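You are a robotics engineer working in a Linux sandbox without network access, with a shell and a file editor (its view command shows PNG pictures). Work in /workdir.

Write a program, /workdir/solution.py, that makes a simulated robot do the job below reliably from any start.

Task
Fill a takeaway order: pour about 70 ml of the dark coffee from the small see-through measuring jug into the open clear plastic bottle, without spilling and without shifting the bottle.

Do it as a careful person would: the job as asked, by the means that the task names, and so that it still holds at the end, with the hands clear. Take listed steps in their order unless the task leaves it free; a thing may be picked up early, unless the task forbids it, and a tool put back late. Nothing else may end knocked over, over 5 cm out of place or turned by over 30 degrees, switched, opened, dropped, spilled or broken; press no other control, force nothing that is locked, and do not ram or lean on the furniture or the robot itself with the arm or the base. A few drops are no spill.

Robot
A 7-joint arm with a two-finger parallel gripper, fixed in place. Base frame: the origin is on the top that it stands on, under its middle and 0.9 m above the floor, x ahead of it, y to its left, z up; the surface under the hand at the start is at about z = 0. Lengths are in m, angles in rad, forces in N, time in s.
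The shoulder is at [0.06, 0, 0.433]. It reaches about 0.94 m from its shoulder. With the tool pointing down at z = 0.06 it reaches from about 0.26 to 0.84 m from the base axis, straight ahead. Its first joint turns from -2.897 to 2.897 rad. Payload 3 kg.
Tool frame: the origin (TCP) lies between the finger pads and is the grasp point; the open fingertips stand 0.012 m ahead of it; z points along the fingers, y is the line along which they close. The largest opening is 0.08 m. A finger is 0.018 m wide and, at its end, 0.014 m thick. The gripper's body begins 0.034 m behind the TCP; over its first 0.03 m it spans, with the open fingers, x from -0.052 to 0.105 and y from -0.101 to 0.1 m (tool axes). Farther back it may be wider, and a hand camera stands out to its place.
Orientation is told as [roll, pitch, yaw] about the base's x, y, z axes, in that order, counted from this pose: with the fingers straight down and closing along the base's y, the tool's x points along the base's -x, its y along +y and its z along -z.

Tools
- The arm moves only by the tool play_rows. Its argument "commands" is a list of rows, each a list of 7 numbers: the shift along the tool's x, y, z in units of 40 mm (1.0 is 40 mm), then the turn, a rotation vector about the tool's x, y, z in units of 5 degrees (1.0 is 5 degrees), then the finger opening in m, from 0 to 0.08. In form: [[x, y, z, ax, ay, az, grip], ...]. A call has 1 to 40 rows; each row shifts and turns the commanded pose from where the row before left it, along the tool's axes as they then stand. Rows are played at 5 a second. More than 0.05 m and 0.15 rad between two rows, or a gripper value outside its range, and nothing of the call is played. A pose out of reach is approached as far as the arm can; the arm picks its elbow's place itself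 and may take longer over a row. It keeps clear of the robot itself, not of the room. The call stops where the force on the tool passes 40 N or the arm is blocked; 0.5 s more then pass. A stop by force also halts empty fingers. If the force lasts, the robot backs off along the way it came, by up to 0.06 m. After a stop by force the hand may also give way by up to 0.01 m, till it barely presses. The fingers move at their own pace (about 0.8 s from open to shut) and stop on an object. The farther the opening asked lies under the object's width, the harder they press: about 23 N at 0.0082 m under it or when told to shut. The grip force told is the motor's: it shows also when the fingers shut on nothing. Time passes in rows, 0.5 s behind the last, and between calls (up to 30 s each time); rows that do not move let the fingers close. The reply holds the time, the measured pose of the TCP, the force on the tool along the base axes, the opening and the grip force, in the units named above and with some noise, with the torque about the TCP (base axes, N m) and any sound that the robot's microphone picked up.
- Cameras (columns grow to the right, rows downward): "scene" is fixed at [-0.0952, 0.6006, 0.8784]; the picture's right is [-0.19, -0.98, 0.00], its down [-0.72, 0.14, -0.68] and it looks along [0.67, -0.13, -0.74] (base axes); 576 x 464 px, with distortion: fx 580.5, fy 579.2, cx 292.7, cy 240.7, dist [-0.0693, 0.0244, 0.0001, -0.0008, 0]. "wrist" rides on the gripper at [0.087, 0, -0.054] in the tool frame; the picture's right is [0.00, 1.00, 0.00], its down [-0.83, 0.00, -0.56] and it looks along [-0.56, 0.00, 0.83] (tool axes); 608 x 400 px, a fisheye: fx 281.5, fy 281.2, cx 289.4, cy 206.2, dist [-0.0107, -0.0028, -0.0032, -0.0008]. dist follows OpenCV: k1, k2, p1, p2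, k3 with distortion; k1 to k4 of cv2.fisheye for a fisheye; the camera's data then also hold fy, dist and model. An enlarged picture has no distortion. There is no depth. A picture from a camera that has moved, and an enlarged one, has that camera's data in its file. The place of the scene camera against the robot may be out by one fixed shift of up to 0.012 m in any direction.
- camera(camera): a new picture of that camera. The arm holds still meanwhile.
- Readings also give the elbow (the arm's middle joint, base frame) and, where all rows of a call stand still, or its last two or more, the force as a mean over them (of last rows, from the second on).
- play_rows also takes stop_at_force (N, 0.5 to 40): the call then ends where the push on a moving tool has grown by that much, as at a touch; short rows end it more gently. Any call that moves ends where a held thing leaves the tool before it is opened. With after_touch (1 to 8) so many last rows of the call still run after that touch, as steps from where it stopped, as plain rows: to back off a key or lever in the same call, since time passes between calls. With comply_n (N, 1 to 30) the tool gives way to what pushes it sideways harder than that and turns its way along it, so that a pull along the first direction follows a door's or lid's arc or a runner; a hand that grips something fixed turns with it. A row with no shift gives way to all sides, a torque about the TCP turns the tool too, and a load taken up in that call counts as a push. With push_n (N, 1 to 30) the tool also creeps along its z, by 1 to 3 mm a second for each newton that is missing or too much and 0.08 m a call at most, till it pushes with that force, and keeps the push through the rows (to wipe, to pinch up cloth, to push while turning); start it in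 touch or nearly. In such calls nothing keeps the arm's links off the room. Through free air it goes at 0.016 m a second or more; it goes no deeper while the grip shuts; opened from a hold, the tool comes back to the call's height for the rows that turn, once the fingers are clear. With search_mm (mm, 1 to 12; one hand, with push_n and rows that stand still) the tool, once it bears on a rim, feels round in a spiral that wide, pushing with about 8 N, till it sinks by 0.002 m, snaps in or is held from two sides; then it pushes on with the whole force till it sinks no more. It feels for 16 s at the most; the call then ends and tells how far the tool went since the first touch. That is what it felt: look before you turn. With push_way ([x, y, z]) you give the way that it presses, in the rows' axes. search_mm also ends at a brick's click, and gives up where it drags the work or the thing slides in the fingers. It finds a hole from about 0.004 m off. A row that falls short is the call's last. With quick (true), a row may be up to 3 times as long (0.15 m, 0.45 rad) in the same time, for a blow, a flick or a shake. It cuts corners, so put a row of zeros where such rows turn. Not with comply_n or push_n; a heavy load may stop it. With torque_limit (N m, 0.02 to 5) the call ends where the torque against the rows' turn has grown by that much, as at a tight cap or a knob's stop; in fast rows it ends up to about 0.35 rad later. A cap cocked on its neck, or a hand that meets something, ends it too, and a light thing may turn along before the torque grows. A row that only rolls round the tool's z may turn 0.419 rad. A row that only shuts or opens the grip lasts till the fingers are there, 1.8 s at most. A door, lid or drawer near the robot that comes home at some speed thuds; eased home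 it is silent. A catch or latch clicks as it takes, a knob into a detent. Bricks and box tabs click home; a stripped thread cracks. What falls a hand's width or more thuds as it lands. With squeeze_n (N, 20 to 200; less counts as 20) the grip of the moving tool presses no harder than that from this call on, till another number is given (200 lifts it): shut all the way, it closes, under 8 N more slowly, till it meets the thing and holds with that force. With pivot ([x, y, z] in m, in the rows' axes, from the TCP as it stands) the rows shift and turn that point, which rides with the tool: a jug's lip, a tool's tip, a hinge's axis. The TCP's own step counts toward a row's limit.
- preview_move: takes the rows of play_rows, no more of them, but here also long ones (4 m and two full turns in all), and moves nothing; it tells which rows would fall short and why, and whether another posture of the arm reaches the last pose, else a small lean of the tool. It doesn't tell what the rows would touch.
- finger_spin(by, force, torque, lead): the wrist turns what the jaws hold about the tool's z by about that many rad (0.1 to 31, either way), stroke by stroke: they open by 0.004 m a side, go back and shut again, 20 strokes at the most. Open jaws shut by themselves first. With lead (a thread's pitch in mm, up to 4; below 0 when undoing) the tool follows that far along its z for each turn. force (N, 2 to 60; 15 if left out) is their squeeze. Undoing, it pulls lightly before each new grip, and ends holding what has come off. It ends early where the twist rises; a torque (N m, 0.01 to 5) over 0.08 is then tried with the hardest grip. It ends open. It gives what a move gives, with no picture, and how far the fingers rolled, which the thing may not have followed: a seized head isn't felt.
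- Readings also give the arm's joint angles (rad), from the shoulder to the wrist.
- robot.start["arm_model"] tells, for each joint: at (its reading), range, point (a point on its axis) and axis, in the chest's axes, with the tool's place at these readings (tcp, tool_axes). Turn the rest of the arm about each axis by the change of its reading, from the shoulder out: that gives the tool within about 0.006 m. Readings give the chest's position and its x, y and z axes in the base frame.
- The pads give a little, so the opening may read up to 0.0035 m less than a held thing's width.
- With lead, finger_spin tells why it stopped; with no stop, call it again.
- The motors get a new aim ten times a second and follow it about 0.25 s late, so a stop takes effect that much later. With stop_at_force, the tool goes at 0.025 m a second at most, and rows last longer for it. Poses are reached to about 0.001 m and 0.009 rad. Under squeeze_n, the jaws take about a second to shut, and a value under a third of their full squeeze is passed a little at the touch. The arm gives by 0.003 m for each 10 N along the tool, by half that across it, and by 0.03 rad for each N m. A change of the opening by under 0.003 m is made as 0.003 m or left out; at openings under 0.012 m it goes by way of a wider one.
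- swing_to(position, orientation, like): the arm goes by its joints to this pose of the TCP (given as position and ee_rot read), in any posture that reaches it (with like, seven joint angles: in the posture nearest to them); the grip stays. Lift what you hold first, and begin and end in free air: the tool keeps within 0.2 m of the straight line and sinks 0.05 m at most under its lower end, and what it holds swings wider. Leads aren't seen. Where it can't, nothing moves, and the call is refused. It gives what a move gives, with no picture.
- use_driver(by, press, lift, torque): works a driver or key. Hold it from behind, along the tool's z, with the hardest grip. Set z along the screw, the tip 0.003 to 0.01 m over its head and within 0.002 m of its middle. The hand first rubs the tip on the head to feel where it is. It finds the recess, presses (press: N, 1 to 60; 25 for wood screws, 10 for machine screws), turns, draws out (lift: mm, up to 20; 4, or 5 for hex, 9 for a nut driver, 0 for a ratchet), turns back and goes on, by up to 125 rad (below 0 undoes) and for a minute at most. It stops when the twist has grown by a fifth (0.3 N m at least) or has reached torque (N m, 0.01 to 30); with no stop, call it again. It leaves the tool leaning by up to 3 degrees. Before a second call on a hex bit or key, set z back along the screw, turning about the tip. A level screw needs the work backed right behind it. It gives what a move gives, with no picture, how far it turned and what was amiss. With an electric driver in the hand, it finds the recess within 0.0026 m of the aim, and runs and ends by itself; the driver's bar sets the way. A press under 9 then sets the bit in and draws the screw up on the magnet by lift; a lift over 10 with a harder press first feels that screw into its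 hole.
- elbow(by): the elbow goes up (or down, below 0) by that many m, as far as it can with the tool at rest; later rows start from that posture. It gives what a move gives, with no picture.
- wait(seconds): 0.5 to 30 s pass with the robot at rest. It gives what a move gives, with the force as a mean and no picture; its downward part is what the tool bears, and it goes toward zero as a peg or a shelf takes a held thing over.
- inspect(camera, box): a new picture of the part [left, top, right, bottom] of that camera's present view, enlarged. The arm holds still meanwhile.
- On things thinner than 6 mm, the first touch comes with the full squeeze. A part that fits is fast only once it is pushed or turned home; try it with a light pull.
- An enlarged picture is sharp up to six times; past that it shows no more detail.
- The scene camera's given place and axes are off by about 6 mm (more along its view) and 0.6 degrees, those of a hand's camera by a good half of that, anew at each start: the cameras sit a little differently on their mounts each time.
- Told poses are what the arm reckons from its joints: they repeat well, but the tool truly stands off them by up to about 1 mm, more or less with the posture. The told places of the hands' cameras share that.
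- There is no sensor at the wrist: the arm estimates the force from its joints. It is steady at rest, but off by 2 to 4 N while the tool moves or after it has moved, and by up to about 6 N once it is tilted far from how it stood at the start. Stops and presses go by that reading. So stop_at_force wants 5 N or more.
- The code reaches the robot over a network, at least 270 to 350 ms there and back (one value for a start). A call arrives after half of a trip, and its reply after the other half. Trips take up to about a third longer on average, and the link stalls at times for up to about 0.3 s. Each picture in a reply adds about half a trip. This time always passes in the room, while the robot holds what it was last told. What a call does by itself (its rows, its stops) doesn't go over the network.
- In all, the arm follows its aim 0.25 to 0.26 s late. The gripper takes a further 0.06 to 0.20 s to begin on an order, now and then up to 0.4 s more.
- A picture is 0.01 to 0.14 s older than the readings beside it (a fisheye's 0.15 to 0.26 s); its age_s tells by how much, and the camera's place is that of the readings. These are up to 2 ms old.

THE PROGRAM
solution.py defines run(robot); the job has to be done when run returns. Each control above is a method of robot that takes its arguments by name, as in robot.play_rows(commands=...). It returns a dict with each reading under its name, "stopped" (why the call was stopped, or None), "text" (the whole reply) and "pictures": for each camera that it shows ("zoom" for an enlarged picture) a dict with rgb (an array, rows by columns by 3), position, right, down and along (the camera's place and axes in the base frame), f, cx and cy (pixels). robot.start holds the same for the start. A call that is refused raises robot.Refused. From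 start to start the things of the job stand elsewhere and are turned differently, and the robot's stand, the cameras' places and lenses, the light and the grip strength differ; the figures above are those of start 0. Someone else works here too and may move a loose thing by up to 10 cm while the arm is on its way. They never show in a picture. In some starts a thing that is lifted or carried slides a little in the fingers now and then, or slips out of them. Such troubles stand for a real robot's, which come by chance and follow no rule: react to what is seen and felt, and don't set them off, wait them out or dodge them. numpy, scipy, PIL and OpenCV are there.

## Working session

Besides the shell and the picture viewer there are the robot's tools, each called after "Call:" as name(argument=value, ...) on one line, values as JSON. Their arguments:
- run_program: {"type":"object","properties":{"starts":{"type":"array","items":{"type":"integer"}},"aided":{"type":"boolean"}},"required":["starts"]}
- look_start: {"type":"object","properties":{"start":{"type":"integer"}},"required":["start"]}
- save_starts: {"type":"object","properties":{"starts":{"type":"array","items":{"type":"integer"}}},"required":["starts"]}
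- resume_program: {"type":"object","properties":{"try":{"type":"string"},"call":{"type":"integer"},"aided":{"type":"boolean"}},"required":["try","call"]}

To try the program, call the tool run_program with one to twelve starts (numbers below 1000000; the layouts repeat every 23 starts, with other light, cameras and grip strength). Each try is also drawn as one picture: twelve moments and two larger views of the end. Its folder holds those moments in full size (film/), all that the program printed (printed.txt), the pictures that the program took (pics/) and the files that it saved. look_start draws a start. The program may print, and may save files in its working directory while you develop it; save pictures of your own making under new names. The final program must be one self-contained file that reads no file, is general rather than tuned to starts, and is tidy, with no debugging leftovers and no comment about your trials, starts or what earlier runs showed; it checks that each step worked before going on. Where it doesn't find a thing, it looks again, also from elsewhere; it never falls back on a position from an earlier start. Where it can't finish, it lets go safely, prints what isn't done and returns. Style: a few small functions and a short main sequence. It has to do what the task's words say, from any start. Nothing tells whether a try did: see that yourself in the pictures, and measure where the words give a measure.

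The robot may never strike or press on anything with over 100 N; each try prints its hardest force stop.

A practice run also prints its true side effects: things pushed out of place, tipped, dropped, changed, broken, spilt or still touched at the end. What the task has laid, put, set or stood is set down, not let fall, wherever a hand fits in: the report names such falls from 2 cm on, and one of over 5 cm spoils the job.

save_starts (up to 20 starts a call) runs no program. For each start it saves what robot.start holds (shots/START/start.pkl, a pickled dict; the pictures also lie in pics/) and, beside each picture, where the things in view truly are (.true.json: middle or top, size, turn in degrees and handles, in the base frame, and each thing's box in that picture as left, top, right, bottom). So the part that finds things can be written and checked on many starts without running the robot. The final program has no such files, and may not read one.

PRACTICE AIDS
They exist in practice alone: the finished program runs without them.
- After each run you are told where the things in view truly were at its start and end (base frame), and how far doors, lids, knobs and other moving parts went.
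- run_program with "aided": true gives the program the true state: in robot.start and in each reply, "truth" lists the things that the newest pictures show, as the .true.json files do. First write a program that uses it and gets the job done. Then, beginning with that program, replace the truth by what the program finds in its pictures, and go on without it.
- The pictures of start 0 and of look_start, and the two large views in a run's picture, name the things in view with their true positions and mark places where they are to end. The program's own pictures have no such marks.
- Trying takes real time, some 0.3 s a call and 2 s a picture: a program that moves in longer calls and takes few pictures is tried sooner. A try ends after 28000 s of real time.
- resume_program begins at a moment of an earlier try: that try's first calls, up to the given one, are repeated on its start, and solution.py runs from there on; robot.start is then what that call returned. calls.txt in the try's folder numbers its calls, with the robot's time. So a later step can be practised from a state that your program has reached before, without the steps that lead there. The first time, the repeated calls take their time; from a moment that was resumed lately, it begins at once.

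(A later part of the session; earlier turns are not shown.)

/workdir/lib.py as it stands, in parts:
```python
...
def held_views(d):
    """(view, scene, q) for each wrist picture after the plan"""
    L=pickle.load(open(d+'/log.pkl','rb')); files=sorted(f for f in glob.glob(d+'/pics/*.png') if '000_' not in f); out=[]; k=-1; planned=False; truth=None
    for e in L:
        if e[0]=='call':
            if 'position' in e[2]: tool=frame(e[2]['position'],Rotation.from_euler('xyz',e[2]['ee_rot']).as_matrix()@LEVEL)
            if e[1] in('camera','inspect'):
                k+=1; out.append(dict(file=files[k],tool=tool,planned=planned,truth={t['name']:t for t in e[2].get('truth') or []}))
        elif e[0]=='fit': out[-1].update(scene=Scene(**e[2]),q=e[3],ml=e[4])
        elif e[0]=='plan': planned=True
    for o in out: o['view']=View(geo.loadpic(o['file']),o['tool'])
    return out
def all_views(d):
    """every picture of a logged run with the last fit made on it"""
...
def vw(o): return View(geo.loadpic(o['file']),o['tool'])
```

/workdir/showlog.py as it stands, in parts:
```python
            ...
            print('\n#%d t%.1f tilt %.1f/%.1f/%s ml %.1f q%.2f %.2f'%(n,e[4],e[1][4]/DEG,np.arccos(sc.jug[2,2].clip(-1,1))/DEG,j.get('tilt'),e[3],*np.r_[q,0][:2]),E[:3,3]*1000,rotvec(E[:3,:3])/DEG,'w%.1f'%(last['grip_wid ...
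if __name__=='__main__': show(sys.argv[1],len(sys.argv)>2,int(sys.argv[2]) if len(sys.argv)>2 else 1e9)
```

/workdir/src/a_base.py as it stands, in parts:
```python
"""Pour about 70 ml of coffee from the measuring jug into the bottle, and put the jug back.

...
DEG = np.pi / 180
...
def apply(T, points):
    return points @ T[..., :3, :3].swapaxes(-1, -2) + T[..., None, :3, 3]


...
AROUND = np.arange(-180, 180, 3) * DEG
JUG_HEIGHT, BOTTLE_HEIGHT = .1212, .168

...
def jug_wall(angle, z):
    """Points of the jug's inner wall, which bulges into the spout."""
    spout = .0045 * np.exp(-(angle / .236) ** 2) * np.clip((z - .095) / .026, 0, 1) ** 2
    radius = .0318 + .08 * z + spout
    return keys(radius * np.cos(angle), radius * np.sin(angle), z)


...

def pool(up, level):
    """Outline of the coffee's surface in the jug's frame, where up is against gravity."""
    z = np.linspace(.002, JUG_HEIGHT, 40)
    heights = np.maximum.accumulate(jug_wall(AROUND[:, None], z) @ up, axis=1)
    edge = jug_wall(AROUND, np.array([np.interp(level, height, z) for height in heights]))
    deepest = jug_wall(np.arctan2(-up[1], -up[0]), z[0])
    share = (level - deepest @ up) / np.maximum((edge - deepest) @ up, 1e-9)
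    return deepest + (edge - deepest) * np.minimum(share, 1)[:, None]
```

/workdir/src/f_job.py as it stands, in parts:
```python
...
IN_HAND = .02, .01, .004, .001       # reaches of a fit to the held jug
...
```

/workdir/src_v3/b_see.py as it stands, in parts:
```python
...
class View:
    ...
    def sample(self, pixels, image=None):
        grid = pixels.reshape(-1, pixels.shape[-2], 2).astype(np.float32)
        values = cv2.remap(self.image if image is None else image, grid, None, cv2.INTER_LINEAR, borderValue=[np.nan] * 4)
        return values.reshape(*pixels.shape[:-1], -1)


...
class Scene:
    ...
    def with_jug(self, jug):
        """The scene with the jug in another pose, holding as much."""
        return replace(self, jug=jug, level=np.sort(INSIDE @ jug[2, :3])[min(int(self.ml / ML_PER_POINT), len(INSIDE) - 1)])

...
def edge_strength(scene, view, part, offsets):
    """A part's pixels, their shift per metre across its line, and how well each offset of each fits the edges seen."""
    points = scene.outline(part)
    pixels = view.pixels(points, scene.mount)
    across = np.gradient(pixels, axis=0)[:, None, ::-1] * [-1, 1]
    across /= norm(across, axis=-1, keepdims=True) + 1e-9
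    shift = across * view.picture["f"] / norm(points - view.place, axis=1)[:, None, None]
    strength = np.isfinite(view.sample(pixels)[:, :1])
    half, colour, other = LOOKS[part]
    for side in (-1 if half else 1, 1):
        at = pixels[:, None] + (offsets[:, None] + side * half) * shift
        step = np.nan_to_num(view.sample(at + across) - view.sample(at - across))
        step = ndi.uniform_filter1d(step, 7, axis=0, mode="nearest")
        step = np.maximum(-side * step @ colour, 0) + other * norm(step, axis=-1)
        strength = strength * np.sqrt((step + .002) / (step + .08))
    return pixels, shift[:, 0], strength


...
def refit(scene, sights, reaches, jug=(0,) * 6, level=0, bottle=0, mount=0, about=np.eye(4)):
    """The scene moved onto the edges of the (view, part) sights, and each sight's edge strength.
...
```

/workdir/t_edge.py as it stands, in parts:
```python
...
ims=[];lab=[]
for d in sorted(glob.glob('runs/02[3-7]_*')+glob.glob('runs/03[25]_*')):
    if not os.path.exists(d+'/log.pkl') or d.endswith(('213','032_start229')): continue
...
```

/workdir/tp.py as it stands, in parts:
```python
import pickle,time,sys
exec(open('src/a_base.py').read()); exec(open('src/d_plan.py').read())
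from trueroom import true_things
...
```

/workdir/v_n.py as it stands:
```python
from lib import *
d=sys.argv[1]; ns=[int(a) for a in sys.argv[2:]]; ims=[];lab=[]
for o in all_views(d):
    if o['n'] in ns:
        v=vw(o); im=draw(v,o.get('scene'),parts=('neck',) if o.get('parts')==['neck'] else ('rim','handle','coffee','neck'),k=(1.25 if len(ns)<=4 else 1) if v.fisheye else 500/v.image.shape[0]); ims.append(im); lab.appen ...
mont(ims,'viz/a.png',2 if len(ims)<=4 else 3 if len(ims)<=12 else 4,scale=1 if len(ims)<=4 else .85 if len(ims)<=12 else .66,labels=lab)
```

```bash
cd /workdir; python showlog.py runs/036_start230 | cut -c1-130 | sed -n '8,75p'
```

```text
#50 t99.4 tilt 0.0/0.1/1 ml 124.1 q0.73 0.94 [-1.7 -0.4 -0.1] [-0.3  0.4 -2.3] w9.7 dJ [ 1. -2.  0.]     neck q0.63 [512.1 648.7] 
PLAN [  0.  -62.6] goal None lift 0.02
     way m35
#102 t199.4 tilt 0.0/0.8/0 ml 131.3 q0.66 0.57 [ 1.  -0.  -2.4] [-0.8 -0.5  0.7] w9.7 dJ [-1. -1.  0.]     neck q0.66 [512.  648.8
#105 t202.2 tilt 0.0/0.4/1 ml 132.0 q0.67 0.57 [ 0.4 -0.  -2.2] [-0.8 -0.9  0.5] w9.7 dJ [-2. -2.  0.]     neck q0.66 [512.  648.8
#108 t205.9 tilt 0.0/0.3/1 ml 129.8 q0.66 0.56 [ 0.2  0.1 -1.4] [-1.  -0.6  0.8] w9.7 dJ [-1. -1.  1.]     neck q0.65 [512.  648.8
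#111 t209.8 tilt 0.0/0.1/0 ml 130.7 q0.66 0.55 [ 0.2  0.1 -2. ] [-0.7 -0.5  0.7] w9.7 dJ [-2. -1.  0.]     neck q0.65 [512.  648.8
#114 t213.7 tilt 4.1/3.9/4 ml 129.7 q0.66 0.56 [ 0.1  0.1 -1.6] [-0.7 -0.5  0.6] w9.7 dJ [-1. -1.  0.]     neck q0.64 [512.  648.8
#117 t220.4 tilt 45.0/45.7/45 ml 122.6 q0.60 0.76 [ 0.8  0.1 -1.7] [-1.1 -1.1  0.8] w9.7 dJ [-1. -2.  2.]
#119 t225.8 tilt 63.4/63.2/62 ml 107.9 q0.61 0.58 [ 0.8  0.1 -1.7] [-1.1 -1.1  0.8] w9.7 dJ [ 0. -2.  3.]
#121 t228.5 tilt 64.7/64.8/64 ml 102.4 q0.61 0.54 [ 0.8  0.1 -1.7] [-1.1 -1.1  0.8] w9.7 dJ [-1. -2.  2.]
#123 t231.2 tilt 66.0/66.0/65 ml 102.9 q0.61 0.57 [ 0.8  0.1 -1.7] [-1.1 -1.1  0.8] w9.7 dJ [-0. -2.  2.]
#125 t233.9 tilt 67.3/67.5/66 ml 102.7 q0.60 0.57 [ 0.8  0.1 -1.7] [-1.1 -1.1  0.8] w9.7 dJ [-0. -2.  2.]
#127 t236.5 tilt 68.6/68.2/67 ml 92.6 q0.60 0.56 [ 0.8  0.1 -1.7] [-1.1 -1.1  0.8] w9.7 dJ [-1. -2.  2.]
#129 t239.2 tilt 69.9/69.7/69 ml 19.4 q0.60 0.65 [ 0.8  0.1 -1.7] [-1.1 -1.1  0.8] w9.7 dJ [ 0. -1.  2.]
#131 t243.7 tilt 45.0/45.1/45 ml 6.9 q0.59 0.67 [ 0.3 -0.3 -1.4] [-1.8 -0.6 -0.3] w9.7 dJ [-1. -2.  1.]
#134 t255.4 tilt 0.0/1.0/1 ml 103.1 q0.65 0.54 [ 0.6 -0.3 -2.2] [-1.2 -0.8  0.8] w9.7 dJ [-2. -1.  0.]
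#136 t258.6 tilt 0.0/0.8/1 ml 101.9 q0.66 0.55 [ 0.2 -0.2 -1.8] [-1.1 -0.5  0.9] w9.7 dJ [-2. -1.  0.]
#138 t261.8 tilt 0.0/0.5/0 ml 105.3 q0.67 0.56 [ 0.4 -0.2 -2. ] [-1.  -0.8  0.5] w9.7 dJ [-1. -1.  1.]
#140 t264.0 tilt 0.0/0.3/1 ml 102.3 q0.67 0.55 [-0.1 -0.2 -1.8] [-1.2 -0.5  0.8] w9.7 dJ [-1. -2.  1.]     way m35     neck q0.68 
PLAN [  0.  -62.1] goal None lift 0.02
     way m35
#184 t345.6 tilt 0.0/1.1/0 ml 104.3 q0.66 0.56 [ 0.3 -0.  -1.6] [-0.1 -0.7  0.3] w9.7 dJ [-2. -1.  1.]     neck q0.68 [512.1 648.7
#187 t348.4 tilt 0.0/0.3/1 ml 102.6 q0.67 0.57 [ 0.3 -0.  -1.3] [-0.5 -0.5  0.5] w9.7 dJ [-1. -1.  0.]     neck q0.67 [512.1 648.7
#190 t352.2 tilt 0.1/0.3/1 ml 101.4 q0.66 0.55 [-0.2 -0.  -0.9] [-0.3 -0.2  0.4] w9.7 dJ [-1. -1. -0.]     neck q0.68 [512.1 648.7
#193 t356.0 tilt 0.1/0.3/1 ml 99.9 q0.65 0.55 [-0.3  0.  -0.5] [-0.4 -0.1  0.2] w9.7 dJ [-1. -1. -0.]     neck q0.67 [512.1 648.7]
#196 t360.1 tilt 3.5/3.6/3 ml 101.2 q0.67 0.55 [-0.5  0.  -1. ] [-0.4 -0.1  0.4] w9.7 dJ [-1. -1.  0.]     neck q0.66 [512.2 648.7
#199 t367.1 tilt 45.0/46.2/45 ml 94.5 q0.61 0.72 [ 0.6  0.1 -0.4] [-0.6 -1.1  0.6] w9.7 dJ [-1. -1.  2.]
#201 t373.3 tilt 66.4/66.2/65 ml 78.6 q0.61 0.55 [ 0.6  0.1 -0.4] [-0.6 -1.1  0.6] w9.7 dJ [-0. -0.  1.]
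#203 t376.1 tilt 67.7/67.8/66 ml 78.9 q0.60 0.50 [ 0.6  0.1 -0.4] [-0.6 -1.1  0.6] w9.7 dJ [ 0. -2.  1.]
#205 t378.8 tilt 69.0/68.7/67 ml 20.9 q0.60 0.70 [ 0.6  0.1 -0.4] [-0.6 -1.1  0.6] w9.7 dJ [ 0. -1.  2.]
#207 t383.2 tilt 45.0/45.6/44 ml 7.2 q0.61 0.65 [ 1.3  2.1 -1.5] [ 0.2 -1.3 -1.3] w9.7 dJ [ 0. -2.  2.]
#210 t395.5 tilt 0.1/1.6/2 ml 99.4 q0.66 0.54 [-0.4  1.9 -0.9] [ 1.3 -0.3 -0.4] w9.7 dJ [-1. -1. -0.]
#212 t398.9 tilt 0.1/0.2/0 ml 101.4 q0.66 0.55 [ 0.1  1.8 -0.9] [ 1.2 -0.3 -0.7] w9.7 dJ [-1. -1.  0.]
#214 t402.1 tilt 0.0/0.4/1 ml 102.9 q0.67 0.56 [ 0.1  1.7 -1.7] [ 1.  -0.6 -0.3] w9.7 dJ [-2. -1.  0.]
#216 t404.3 tilt 0.0/0.2/1 ml 101.8 q0.67 0.55 [-0.   1.5 -1.1] [ 0.9 -0.4 -0.4] w9.7 dJ [-1. -2.  0.]     way m31     neck q0.68 
PLAN [  0.  -61.5] goal None lift 0.02
     way m33
#260 t490.9 tilt 0.0/0.5/0 ml 102.5 q0.66 0.57 [ 0.1 -0.1 -1.1] [ 0.6 -0.6 -0.1] w9.7 dJ [-1. -0. -0.]     neck q0.67 [512.1 648.7
#263 t493.6 tilt 0.0/0.6/1 ml 105.9 q0.66 0.57 [ 1.4 -0.1 -2. ] [ 0.6 -1.3 -0.2] w9.7 dJ [-2. -1.  1.]     neck q0.68 [512.1 648.7
#266 t497.5 tilt 0.0/1.0/1 ml 100.5 q0.66 0.56 [-0.1  0.  -1.1] [ 0.4 -0.3  0.1] w9.7 dJ [-1. -1.  1.]     neck q0.67 [512.1 648.7
#269 t501.2 tilt 0.0/0.4/0 ml 102.5 q0.66 0.55 [ 0.2  0.1 -0.6] [ 0.3 -0.6  0.2] w9.7 dJ [-1. -0. -0.]     neck q0.67 [512.1 648.7
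#272 t505.3 tilt 3.7/3.6/3 ml 102.2 q0.67 0.55 [-0.2 -0.  -1. ] [ 0.7 -0.5  0. ] w9.7 dJ [-1. -1.  1.]     neck q0.66 [512.2 648.7
#275 t512.2 tilt 45.0/45.8/45 ml 95.0 q0.61 0.72 [ 1.   0.1 -0.9] [ 0.3 -1.3  0.1] w9.7 dJ [-0. -1.  2.]
#277 t518.2 tilt 66.3/66.1/65 ml 80.9 q0.60 0.56 [ 1.   0.1 -0.9] [ 0.3 -1.3  0.1] w9.7 dJ [-0. -1.  2.]
#279 t521.0 tilt 67.6/67.9/67 ml 78.2 q0.60 0.60 [ 1.   0.1 -0.9] [ 0.3 -1.3  0.1] w9.7 dJ [-0. -1.  2.]
#281 t523.8 tilt 68.9/69.1/68 ml 23.9 q0.60 0.65 [ 1.   0.1 -0.9] [ 0.3 -1.3  0.1] w9.7 dJ [ 0. -1.  2.]
#283 t528.4 tilt 45.0/44.2/44 ml 9.7 q0.58 0.64 [-0.  -0.1  0.2] [-0.8 -0.5 -1.5] w9.7 dJ [-0. -2.  0.]
#286 t540.9 tilt 0.0/1.8/2 ml 104.8 q0.64 0.55 [ 0.5 -0.1 -1.5] [ 0.2 -1.   0.1] w9.7 dJ [-2. -1.  0.]
#288 t544.1 tilt 0.0/0.9/1 ml 101.4 q0.66 0.55 [-0.  -0.  -0.8] [ 0.6 -0.3  0. ] w9.7 dJ [-1. -1. -0.]
#290 t547.4 tilt 0.0/1.2/0 ml 106.1 q0.65 0.57 [ 1.4 -0.1 -2. ] [ 0.4 -1.3 -0.1] w9.7 dJ [-2. -1.  1.]
#292 t549.8 tilt 0.0/0.8/1 ml 102.2 q0.67 0.57 [ 0.1 -0.1 -1.3] [ 0.5 -0.5  0.1] w9.7 dJ [-1. -1.  1.]     way m29     neck q0.68 
PLAN [  0.  -61.4] goal None lift 0.02
     way m32
#336 t633.8 tilt 0.0/0.6/0 ml 103.0 q0.66 0.56 [ 0.4  0.  -1.6] [-0.5 -0.7  0.4] w9.7 dJ [-1. -1.  1.]     neck q0.68 [512.2 648.7
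#339 t636.6 tilt 0.0/0.3/1 ml 104.4 q0.67 0.57 [ 0.5  0.  -1.9] [-0.7 -1.   0.4] w9.7 dJ [-1. -1.  0.]     neck q0.68 [512.2 648.7
#342 t640.3 tilt 0.0/0.2/1 ml 102.0 q0.66 0.56 [ 0.2  0.  -1.8] [-0.4 -0.6  0.4] w9.7 dJ [-1. -1.  0.]     neck q0.67 [512.2 648.7
#345 t644.2 tilt 0.0/0.3/1 ml 101.1 q0.66 0.55 [ 0.1  0.1 -1.1] [-0.6 -0.5  0.6] w9.7 dJ [-1. -1.  1.]     neck q0.67 [512.2 648.7
#348 t648.0 tilt 2.1/2.3/2 ml 102.4 q0.66 0.55 [ 0.9  0.1 -1.8] [-0.7 -0.9  0.6] w9.7 dJ [-1. -2.  1.]     neck q0.66 [512.2 648.7
#351 t655.0 tilt 45.0/45.7/44 ml 94.7 q0.61 0.71 [ 1.2  0.2 -1.6] [-0.7 -1.5  0.5] w9.7 dJ [-0. -2.  1.]
#353 t661.0 tilt 66.4/66.4/65 ml 78.4 q0.60 0.56 [ 1.2  0.2 -1.6] [-0.7 -1.5  0.5] w9.7 dJ [ 0. -1.  2.]
#355 t663.7 tilt 67.7/67.6/66 ml 78.5 q0.60 0.58 [ 1.2  0.2 -1.6] [-0.7 -1.5  0.5] w9.7 dJ [-0. -1.  2.]
#357 t666.4 tilt 69.0/68.7/67 ml 53.8 q0.60 0.51 [ 1.2  0.2 -1.6] [-0.7 -1.5  0.5] w9.7 dJ [ 1. -1.  2.]
#359 t668.7 tilt 69.7/69.7/68 ml 27.1 q0.60 0.67 [ 1.2  0.2 -1.6] [-0.7 -1.5  0.5] w9.7 dJ [ 0. -1.  2.]
#361 t673.2 tilt 45.0/42.0/44 ml 17.6 q0.48 0.64 [-2.8 -2.7  5.8] [-5.4  2.1 -4. ] w9.7 dJ [ 2. -4. -5.]
#364 t686.4 tilt 0.0/7.1/7 ml 103.2 q0.65 0.54 [ 1.6 -3.  -1.6] [-3.2 -1.3  1.9] w9.7 dJ [-1. -0.  0.]     way m35     neck q0.68 
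PLAN [  0.  -63.1] goal None lift 0.02
     way m35
```

```bash
cd /workdir; python v_n.py runs/036_start230 114 117 119 127 129 131 199 201 205
```

```text
(no output)
```

View /workdir/viz/a.png

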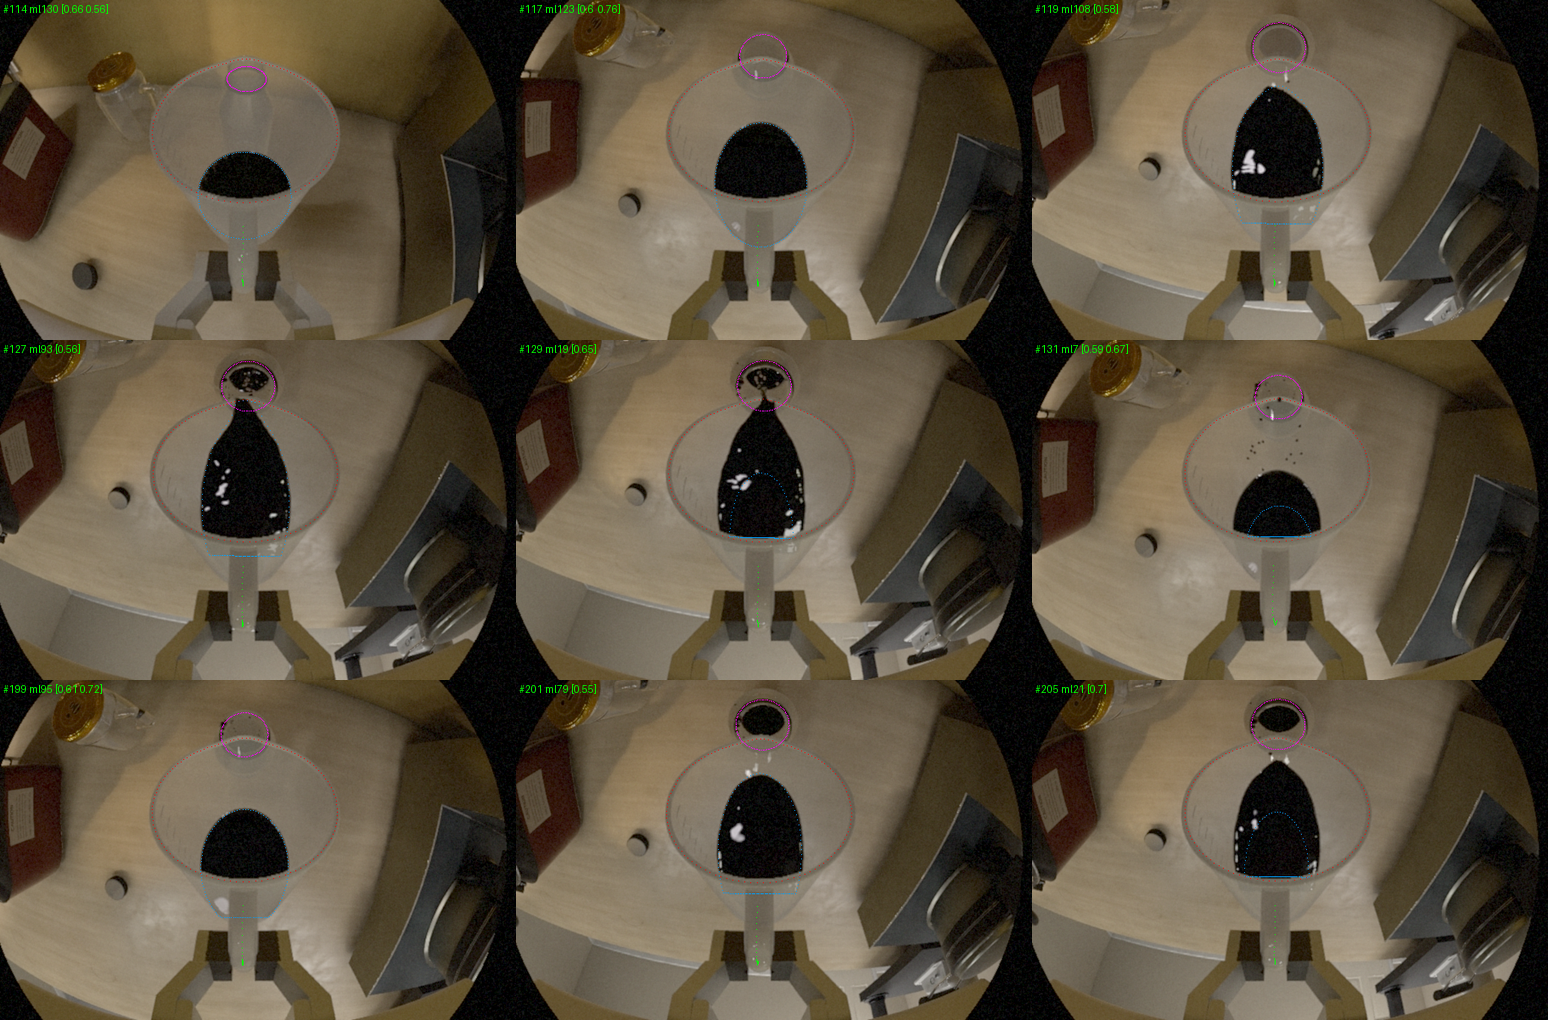

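```bash
cd /workdir; python - <<'E'
def sub(f,a,b):
    s=open(f).read(); assert s.count(a)==1,(f,a,s.count(a)); open(f,'w').write(s.replace(a,b))
s=open('src/a_base.py').read()
i=s.index('def pool')
s=s[:i]+'''def pool(up, level):
    """Outline of the coffee on the jug's wall, where up is against gravity; it keeps to the floor where that is dry."""
    z = np.linspace(JUG_FLOOR, JUG_HEIGHT, 40)
    heights = np.maximum.accumulate(jug_wall(AROUND[:, None], z) @ up, axis=1)
    return jug_wall(AROUND, np.array([np.interp(level, height, z) for height in heights]))
'''
open('src/a_base.py','w').write(s)
sub('src/a_base.py','JUG_HEIGHT, BOTTLE_HEIGHT = .1212, .168','JUG_FLOOR, JUG_HEIGHT, BOTTLE_HEIGHT = .002, .1212, .168')
sub('src/b_see.py','''    strength = np.isfinite(view.sample(pixels)[:, :1])
''','''    strength = np.isfinite(view.sample(pixels)[:, :1]) & (apply(inv(scene.jug), points)[:, 2:] > JUG_FLOOR + .001)
''')
E
cat > t_pour.py <<'E'
from lib import *
import multiprocessing as mp
def one(d):
    if not os.path.exists(d+'/log.pkl'): return ''
    V=all_views(d); out=[]; prev=None; line=None; surveys=[o for o in V if len(o.get('parts',[]))==8]
    for o in V:
        if len(o.get('parts',[]))==8:
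            if line: out.append(line+' => %.0f'%o['ml']); line=None
            prev=None; last=o['ml']
        if 'key' not in o or not o['file']: continue
        if o['key'][4]<44*DEG: 
            if line is None: prev=o['scene'] if 'scene' in o else None
            continue
        if prev is None: continue
        if line is None: line='%s %.0f:'%(d[5:],last); prev=replace(prev).with_jug(prev.jug)
        v=vw(o); ex=prev.with_jug(o['tool']@inv(o['hold']))
        if o['key'][4]<50*DEG: s,q=refit(ex,[(v,'rim'),(v,'coffee')],IN_HAND,(.01,.0005,.01,.03,.12,.03),.008,about=o['hold'])
        else: s,q=refit(ex,[(v,'coffee')],IN_HAND,level=.008)
        prev=s; line+=' %s%.0f%s'%('[' if o['key'][4]<50*DEG else '',s.ml,']' if o['key'][4]<50*DEG else '')+('(%.0f)'%o['ml'] if abs(o['ml']-s.ml)>2.5 else '')+('!' if q[-1]<.55 else '')
        j=o['truth'].get('measuring jug')
        if o['key'][4]>50*DEG: tilt=np.arccos(s.jug[2,2])/DEG
    return '\n'.join(out)
if __name__=='__main__':
    D=sys.argv[1:] or sorted(glob.glob('runs/02[3-7]_*')+glob.glob('runs/03[256]_*'))
    with mp.Pool(2) as p:
        for r in p.imap(one,D):
            if r: print(r,flush=True)
E
OMP_NUM_THREADS=1 python t_pour.py
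```

```text
023_start73 125: [121] 110 110 110 104 86 62(68) 57 52 44(48) [57] => 59
024_start201 115: [118] 102 105 110 102 101 98 89 48(11) [58] 48 48 50 49 48 51 50 47 43 38 [47] => 50
025_start210 110: [110](106) 94 96 93(96) 90 87 61 45 39 31 [38] => 42
027_start233 94: [90] 81 78 78 68(71) 61 52 42 34 26 22(25) 19 15 [24] => 28
027_start236 103: [98] 81 79 76 77(73) 70(74) 59 48(58) 41 36(43) 27(37) 24 [40] 27 27 [41] 28 29 27 30 29 25 => 38
032_start217 116: [104] 94(97) 92 94 87(90) 75(83) 66(70) 55(59) 47 42 35(38) 32 [34](37) => 47
032_start226 116: [114] 100 100 96 93 77 67 59 52 42 38 35 [43] => 47
035_start221 90: [92](89) 77(80) 77(79) 72(79) 64(70) 52(57) 49 38(46) 31(36) 23(28) 19 15(17)! 11(14) 8(11) [10] => 15
035_start227 108: [102] 91 90 88 77 69(76) 60 53 43 36 30(33) 25 [35] => 44
035_start229 95: [96] 81 73 73 72 65 57 49(52) 40 34(31) 28(25) 23(19) 17 [28] 17 18 17 17 16 17 16 16(14) [23] => 28
036_start214 122: [119] 101 98 98(102) 94 83(92) 76(89) 66(76) 58(61) 50(53) 45(48) 38(42) [51] => 57
036_start220 127: [127] 113 112(115) 105(114) 102 95 82 71 61 55 48 40 [50] => 52
036_start225 92: [88] 78 77 75 68 61 48 40 31 26 19 16 16 15! 12 [20] => 25
036_start230 129: [123] 107 100 102 98(103) 88(93) 81(19) [94](7) => 101
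036_start230 101: [95] 78 77 74(21) [94](7) => 100
036_start230 100: [96] 77(81) 78 76(24) [95](10) => 101
036_start230 101: [95] 78 79 76(54) 75(27) [96](18) => 98
036_start230 98: [93] 76 74(28) [93](15) => 98
036_start230 98: [94] 77 75 73 74 66 58(33) [72] 54 52(58) 55(60) 53(65) 54(36) [72] 54 54 54(59) 54(27) => 77
036_start230 77: [70] 56 54(58) 54(34) [70] 55(59) 50(65) 52(35) [71] 56 54(59) 52(30) => 77
```

```bash
cd /workdir && ls && ls src && wc -l src/* && cat mk.sh
```

```text
F.pkl
H.pkl
IN.pkl
R.pkl
R2.pkl
S.pkl
VV.pkl
X.pkl
__pycache__
core.py
data.py
data2.py
det.py
det2.py
dev.py
devlib.py
exp.py
find.py
fit.py
geo.py
jugm.py
kin.py
lay.py
lib.py
meas.py
mk.sh
mont.py
o1.txt
o2.txt
pics
plan0.py
plan1.py
replay.py
room.py
rs.py
rs2.py
rs3.py
runs
shape0.npy
shape0.py
shots
showlog.py
solution.py
src
src_v1
src_v2
src_v3
start0
summ.py
t1.py
t_edge.py
t_hand.py
t_hard.py
t_held.py
t_held2.py
t_held3.py
t_hook.py
t_in.py
t_in2.py
t_lost.py
t_neck.py
t_noside.py
t_plan.py
t_pour.py
t_rim.py
t_room.py
t_run.py
t_see.py
t_see2.py
t_sg.py
t_side.py
t_sight.py
t_sight2.py
t_stage.py
t_tab.py
t_why.py
t_wn.py
tp.py
tp2.py
tp3.py
tp4.py
tp5.py
trueroom.py
v_arm.py
v_arm2.py
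v_bot.py
v_held.py
v_lay.py
v_n.py
vis.py
viz
x1.py
x_guard.py
x_lift.py
x_log.py
x_mast.py
x_model.py
x_nopour.py
x_out.py
a_base.py
b_see.py
c_room.py
d_plan.py
e_arm.py
f_job.py
g_run.py
  117 src/a_base.py
  184 src/b_see.py
   75 src/c_room.py
  238 src/d_plan.py
   85 src/e_arm.py
  273 src/f_job.py
   32 src/g_run.py
 1004 total
#!/bin/bash
cd /workdir; cat src/[a-g]_*.py "$@" > solution.py; python -m py_compile solution.py && wc -l solution.py
```

```bash
cd /workdir && cat src/a_*.py src/b_*.py
```

```text
"""Pour about 70 ml of coffee from the measuring jug into the bottle, and put the jug back.

Poses are 4 x 4 frames. A key is the short form (x, y, z, yaw, tilt) of a pose, whose yaw
may run past a full turn. The jug's frame stands under its middle, with x towards the spout.
"""
from contextlib import suppress
from dataclasses import dataclass, replace

import cv2
import numpy as np
from numpy.linalg import inv, norm
from scipy import ndimage as ndi
from scipy.optimize import least_squares
from scipy.spatial.transform import Rotation
from scipy.stats import qmc

DEG = np.pi / 180
UP = np.array([0, 0, 1.])
SHOULDER = np.array([.06, 0, 0])
RANDOM = np.random.default_rng(0)


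class Trouble(Exception):
    """A step did not work out."""


# ---------------------------------------------------------------- frames

def turn(vector):
    vector = np.asarray(vector, float)
    return Rotation.from_rotvec(vector.reshape(-1, 3)).as_matrix().reshape(*vector.shape, 3)


def rotvec(R):
    return Rotation.from_matrix(R.reshape(-1, 3, 3)).as_rotvec().reshape(R.shape[:-1])


def frame(place=(0, 0, 0), R=np.eye(3)):
    T = np.zeros(np.broadcast_shapes(np.shape(place)[:-1], R.shape[:-2]) + (4, 4))
    T[..., :3, :3], T[..., :3, 3], T[..., 3, 3] = R, place, 1
    return T


def pose(key):
    key = np.asarray(key, float)
    return frame(key[..., :3], turn(key[..., 3:4] * UP) @ turn(key[..., 4:] * [0, 1, 0]))


def keys(*parts):
    return np.stack(np.broadcast_arrays(*parts), -1).astype(float)


def between(stops, counts):
    """Keys on straight lines through the stops, with so many steps from each to the next."""
    stops = np.broadcast_arrays(*stops)
    return np.concatenate([np.linspace(a, b, n + 1)[1:] for a, b, n in zip(stops, stops[1:], counts)])


def apply(T, points):
    return points @ T[..., :3, :3].swapaxes(-1, -2) + T[..., None, :3, 3]


def apart(a, b, distance, angle):
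    """Whether two poses differ by more than the distance or the angle."""
    return norm((a - b)[:3, 3]) > distance or norm(rotvec(a[:3, :3].T @ b[:3, :3])) > angle


def wrap(angle):
    return (angle + np.pi) % (2 * np.pi) - np.pi


def outward(angle):
    return keys(np.cos(angle), np.sin(angle), 0)


def bearing(place):
    return np.arctan2(place[1], place[0] - SHOULDER[0])


DOWN = np.diag([1., -1, -1, 1])      # turns a key's frame into that of a tool pointing down
LEVEL = np.diag([-1., 1, -1])        # the tool's axes when ee_rot reads zero

# ---------------------------------------------------------------- shapes of the things

AROUND = np.arange(-180, 180, 3) * DEG
JUG_FLOOR, JUG_HEIGHT, BOTTLE_HEIGHT = .002, .1212, .168


def circle(radius, z):
    return np.reshape(radius, (-1, 1)) * outward(AROUND) + z * UP


def jug_wall(angle, z):
    """Points of the jug's inner wall, which bulges into the spout."""
    spout = .0045 * np.exp(-(angle / .236) ** 2) * np.clip((z - .095) / .026, 0, 1) ** 2
    radius = .0318 + .08 * z + spout
    return keys(radius * np.cos(angle), radius * np.sin(angle), z)


RIM = jug_wall(AROUND, JUG_HEIGHT) + circle(.0013, 0)
LIP = RIM[RIM[:, 0].argmax()]
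HANDLE = between([(-.047, 0, .113), (-.058, 0, .113), (-.065, 0, .110), (-.0685, 0, .103),
                  (-.0695, 0, .075), (-.068, 0, .06), (-.0645, 0, .04)], [5, 3, 3, 12, 7, 9])
NECK = circle(.0183, .152)           # the ring below the bottle's mouth
PINCH = np.array([-.0675, 0, .099])  # just below the handle's upper bend
UPRIGHT = np.array([-.069, 0, .087]) # lower down, where a finger fits into the handle's loop

_box = qmc.Halton(3, scramble=False).random(60000) * [.1, .1, .119] - [.05, .05, -.002]
INSIDE = _box[norm(_box[:, :2], axis=1) < norm(jug_wall(np.arctan2(_box[:, 1], _box[:, 0]), _box[:, 2])[:, :2], axis=1)]
ML_PER_POINT = 1190 / 60000


def pool(up, level):
    """Outline of the coffee on the jug's wall, where up is against gravity; it keeps to the floor where that is dry."""
    z = np.linspace(JUG_FLOOR, JUG_HEIGHT, 40)
    heights = np.maximum.accumulate(jug_wall(AROUND[:, None], z) @ up, axis=1)
    return jug_wall(AROUND, np.array([np.interp(level, height, z) for height in heights]))


# ---------------------------------------------------------------- seeing

class View:
    """A picture as log brightness; that of the hand's fisheye without the fingers and the dark corners."""

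    def __init__(self, picture, tool=np.eye(4)):
        self.picture, self.tool, self.place = picture, tool, np.array(picture["position"])
        self.axes = Rotation.from_matrix([picture["right"], picture["down"], picture["along"]]).as_matrix()
        self.fisheye = picture.get("model") == "fisheye"
        self.image = np.log(self.blurred(.8 if self.fisheye else 1.2) + 12)
        if self.fisheye:
            row, column = np.indices(self.image.shape[:2])
            side = abs(column - picture["cx"])
            hand = row > np.where((side > 55) & (side < 200), 283, 345)
            self.image[hand | (np.hypot(side, row - picture["cy"]) > 295)] = np.nan

    def blurred(self, sigma):
        return cv2.GaussianBlur(self.picture["rgb"].astype(np.float32), (0, 0), sigma)

    def pixels(self, points, mount=np.zeros(6)):
        """Where points show; mount is the camera's shift and turn on the hand."""
        picture, R = self.picture, self.tool[:3, :3]
        ray = (points - self.place - R @ mount[:3]) @ (self.axes @ turn(-R @ mount[3:])).T
        side = norm(ray[..., :2], axis=-1) + 1e-9
        angle = np.minimum(np.arctan2(side, ray[..., 2]), 1.4)
        far = angle * np.polyval([*picture["dist"][::-1], 1], angle ** 2) if self.fisheye else np.tan(angle)
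        focal = [picture["f"], picture.get("fy", picture["f"])]
        return ray[..., :2] * (far / side)[..., None] * focal + [picture["cx"], picture["cy"]]

    def sample(self, pixels, image=None):
        grid = pixels.reshape(-1, pixels.shape[-2], 2).astype(np.float32)
        values = cv2.remap(self.image if image is None else image, grid, None, cv2.INTER_LINEAR, borderValue=[np.nan] * 4)
        return values.reshape(*pixels.shape[:-1], -1)


FINE = .0025
COUNTER = np.dstack(np.meshgrid(*[np.arange(-.4, 1.05, FINE)] * 2, [0], indexing="ij"))


def cues(view):
    """How much each place on the counter looks like the jug's top and foot, and the bottle's neck and body."""
    def layer(z, weights):
        return view.sample(view.pixels(COUNTER + z * UP)) @ np.float32(weights)

    def ring(image, radius):
        shifts = radius / FINE * outward(np.arange(16) * np.pi / 8)
        return np.array([cv2.warpAffine(image, np.float32([[1, 0, a], [0, 1, b]]), image.shape, borderValue=np.nan)
                         for a, b, _ in shifts])

    def milky(z, inner, outer, full):
        blue = layer(z, [-1, 0, 1])
        return np.clip((ring(blue, inner) - ring(blue, outer)) / full, -1, 1).mean(0)

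    grey = layer(NECK[0, 2], [1 / 3] * 3)
    neck = np.clip((np.minimum(ring(grey, .0123), ring(grey, .0243)) - ring(grey, .0183)) / .1, -.3, 1).mean(0)
    body = (milky(.04, .022, .038, .06) + milky(.1, .022, .038, .06)) / 2
    maps = np.stack([milky(JUG_HEIGHT, .04, .05, .05), milky(.03, .028, .046, .08), neck, body])
    return np.where(np.isnan(maps), maps, ndi.maximum_filter(np.nan_to_num(maps, nan=-9), (1, 2, 2)))


def likeliest(all_cues):
    """The places most like jug and bottle, and how much so."""
    mean = np.maximum(np.nansum(all_cues, 0) / np.maximum(np.isfinite(all_cues).sum(0), 2.5), 0)
    maps = np.sqrt(mean[::2] * mean[1::2]).reshape(2, -1)
    return COUNTER.reshape(-1, 3)[maps.argmax(1)], maps.max(1)


@dataclass
class Scene:
    jug: np.ndarray                  # pose
    bottle: np.ndarray               # place
    mount: np.ndarray                # how the hand's camera sits off its told place
    level: float = 0                 # the coffee's surface over the jug's origin

    @property
    def ml(self):
        return ML_PER_POINT * np.sum(INSIDE @ self.jug[2, :3] < self.level)

    def with_jug(self, jug):
        """The scene with the jug in another pose, holding as much."""
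        return replace(self, jug=jug, level=np.sort(INSIDE @ jug[2, :3])[min(int(self.ml / ML_PER_POINT), len(INSIDE) - 1)])

    def outline(self, part):
        """The middle line of a part."""
        if part == "neck":
            return NECK + self.bottle
        if part == "coffee":
            return apply(self.jug, pool(self.jug[2, :3], self.level))
        return apply(self.jug, RIM if part == "rim" else HANDLE)


# Each part's half width, how its colour differs from what is beside it, and how much any other change counts.
MILKY, DARK = np.array([-1.5, 0, 1.5]), np.array([-1., 0, 0])
LOOKS = dict(rim=(.0011, MILKY, .4), handle=(.0047, MILKY, 0), neck=(.0016, DARK, .1), coffee=(0, DARK, .1))
STEP = .0002


def edge_strength(scene, view, part, offsets):
    """A part's pixels, their shift per metre across its line, and how well each offset of each fits the edges seen."""
    points = scene.outline(part)
    pixels = view.pixels(points, scene.mount)
    across = np.gradient(pixels, axis=0)[:, None, ::-1] * [-1, 1]
    across /= norm(across, axis=-1, keepdims=True) + 1e-9
    shift = across * view.picture["f"] / norm(points - view.place, axis=1)[:, None, None]
    strength = np.isfinite(view.sample(pixels)[:, :1]) & (apply(inv(scene.jug), points)[:, 2:] > JUG_FLOOR + .001)
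    half, colour, other = LOOKS[part]
    for side in (-1 if half else 1, 1):
        at = pixels[:, None] + (offsets[:, None] + side * half) * shift
        step = np.nan_to_num(view.sample(at + across) - view.sample(at - across))
        step = ndi.uniform_filter1d(step, 7, axis=0, mode="nearest")
        step = np.maximum(-side * step @ colour, 0) + other * norm(step, axis=-1)
        strength = strength * np.sqrt((step + .002) / (step + .08))
    return pixels, shift[:, 0], strength


def consensus(strength, offsets, slopes, free):
    """The change of the free quantities that brings most points onto edges, out of many that fit a few drawn at random."""
    middle, (count, size) = len(offsets) // 2, slopes.shape
    odds = (strength * (strength == ndi.maximum_filter1d(strength, 5))) ** 4 + 1e-9
    odds *= odds.max(1, keepdims=True) ** .5 / odds.sum(1, keepdims=True)
    point, column = np.divmod(RANDOM.choice(odds.size, (1500, size + 1), p=odds.ravel() / odds.sum()), len(offsets))
    A = slopes[point] / .0007
    aims = A.swapaxes(1, 2) @ offsets[column][..., None] / .0007 - free[:, None]
    changes = np.r_[[0 * free], np.linalg.solve(A.swapaxes(1, 2) @ A + np.eye(size), aims)[..., 0]]
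    nearby = np.pad(ndi.maximum_filter1d(strength, 1 + 2 * (middle // 25))[:, 1:-1], ((0, 0), (1, 1)))
    reached = (np.rint(changes @ slopes.T / STEP).astype(int) + middle).clip(0, 2 * middle)
    return changes[(nearby[np.arange(count), reached].sum(1) - .1 * norm(free + changes, axis=1) ** 2).argmax()]


def peaks(strength, offsets, near):
    """The exact offset and the strength of each point's best edge close to the given offsets."""
    peak = np.where(abs(offsets - near[:, None]) < .0012, strength, 0).argmax(1).clip(1, len(offsets) - 2)
    left, top, right = (strength[np.arange(len(peak)), peak + k] for k in (-1, 0, 1))
    return offsets[peak] + STEP * np.clip((left - right) / (2 * (left - 2 * top + right) - 1e-9), -1, 1), top


def refit(scene, sights, reaches, jug=(0,) * 6, level=0, bottle=0, mount=0, about=np.eye(4)):
    """The scene moved onto the edges of the (view, part) sights, and each sight's edge strength.

    The named arguments tell how far each quantity may be off; jug shifts and turns in the frame about.
    """
    spread = np.r_[jug, level, bottle, bottle, mount * np.repeat([.003, .005], 3)]
    basis = np.diag(spread)[spread > 0]

    def moved(free):
        by = free @ basis
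        return Scene(scene.jug @ about @ frame(by[:3], turn(by[3:6])) @ inv(about),
                     scene.bottle + [*by[7:9], 0], scene.mount + by[9:], scene.level + by[6])

    def crossed(free):
        now = moved(free)
        places = np.concatenate([view.pixels(now.outline(part), now.mount) for view, part in sights])
        return ((places - pixels) * shifts).sum(1) / (shifts ** 2 + 1e-9).sum(1)

    def misfit(free):
        miss = (crossed(free) - found) * np.sqrt(weights) / .0004
        return np.r_[miss / (1 + miss ** 2) ** .25, free]

    free = np.zeros(len(basis))
    for reach in reaches:
        offsets = STEP * np.arange(-int(reach / STEP) - 8, int(reach / STEP) + 9)
        profiles = [edge_strength(moved(free), view, part, offsets) for view, part in sights]
        pixels, shifts, strength = map(np.concatenate, zip(*profiles))
        slopes = np.transpose([crossed(free + .02 * axis) / .02 for axis in np.eye(len(free))])
        change = consensus(strength, offsets, slopes, free)
        found, weights = peaks(strength, offsets, slopes @ change)
        free = least_squares(misfit, free + change, max_nfev=8).x
    fits = [edge_strength(moved(free), view, part, np.zeros(1))[2] for view, part in sights]
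    return moved(free), np.array([fit.sum() / max(np.count_nonzero(fit), 30) for fit in fits])


def measure(jug, bottle, jug_views, bottle_views):
    """The exact scene, from rough places and enlarged views of each."""
    sights = [(view, part) for view in jug_views for part in ("rim", "coffee")] + [(view, "neck") for view in bottle_views]
    scene = Scene(frame(jug), bottle, np.zeros(6), .025)
    scene, _ = refit(scene, sights[:4], (.015, .006, .003), jug=(.02, .02, 0, 0, 0, 0), level=.015, mount=1)
    scene, _ = refit(scene, sights[4:], (.015, .006), bottle=.02, mount=.3)
    turned = [replace(scene, jug=scene.jug @ frame(R=turn(yaw * UP))) for yaw in np.arange(0, 360, 1.5) * DEG]
    scene = max(turned, key=lambda one: sum(
        edge_strength(one, view, "handle", np.array([-.0007, 0, .0007]))[2].mean(0).max() for view in jug_views))
    return refit(scene, sights + [(view, "handle") for view in jug_views], (.003, .001),
                 jug=(.02, .02, 0, 0, 0, .1), level=.01, bottle=.02, mount=.7)
```

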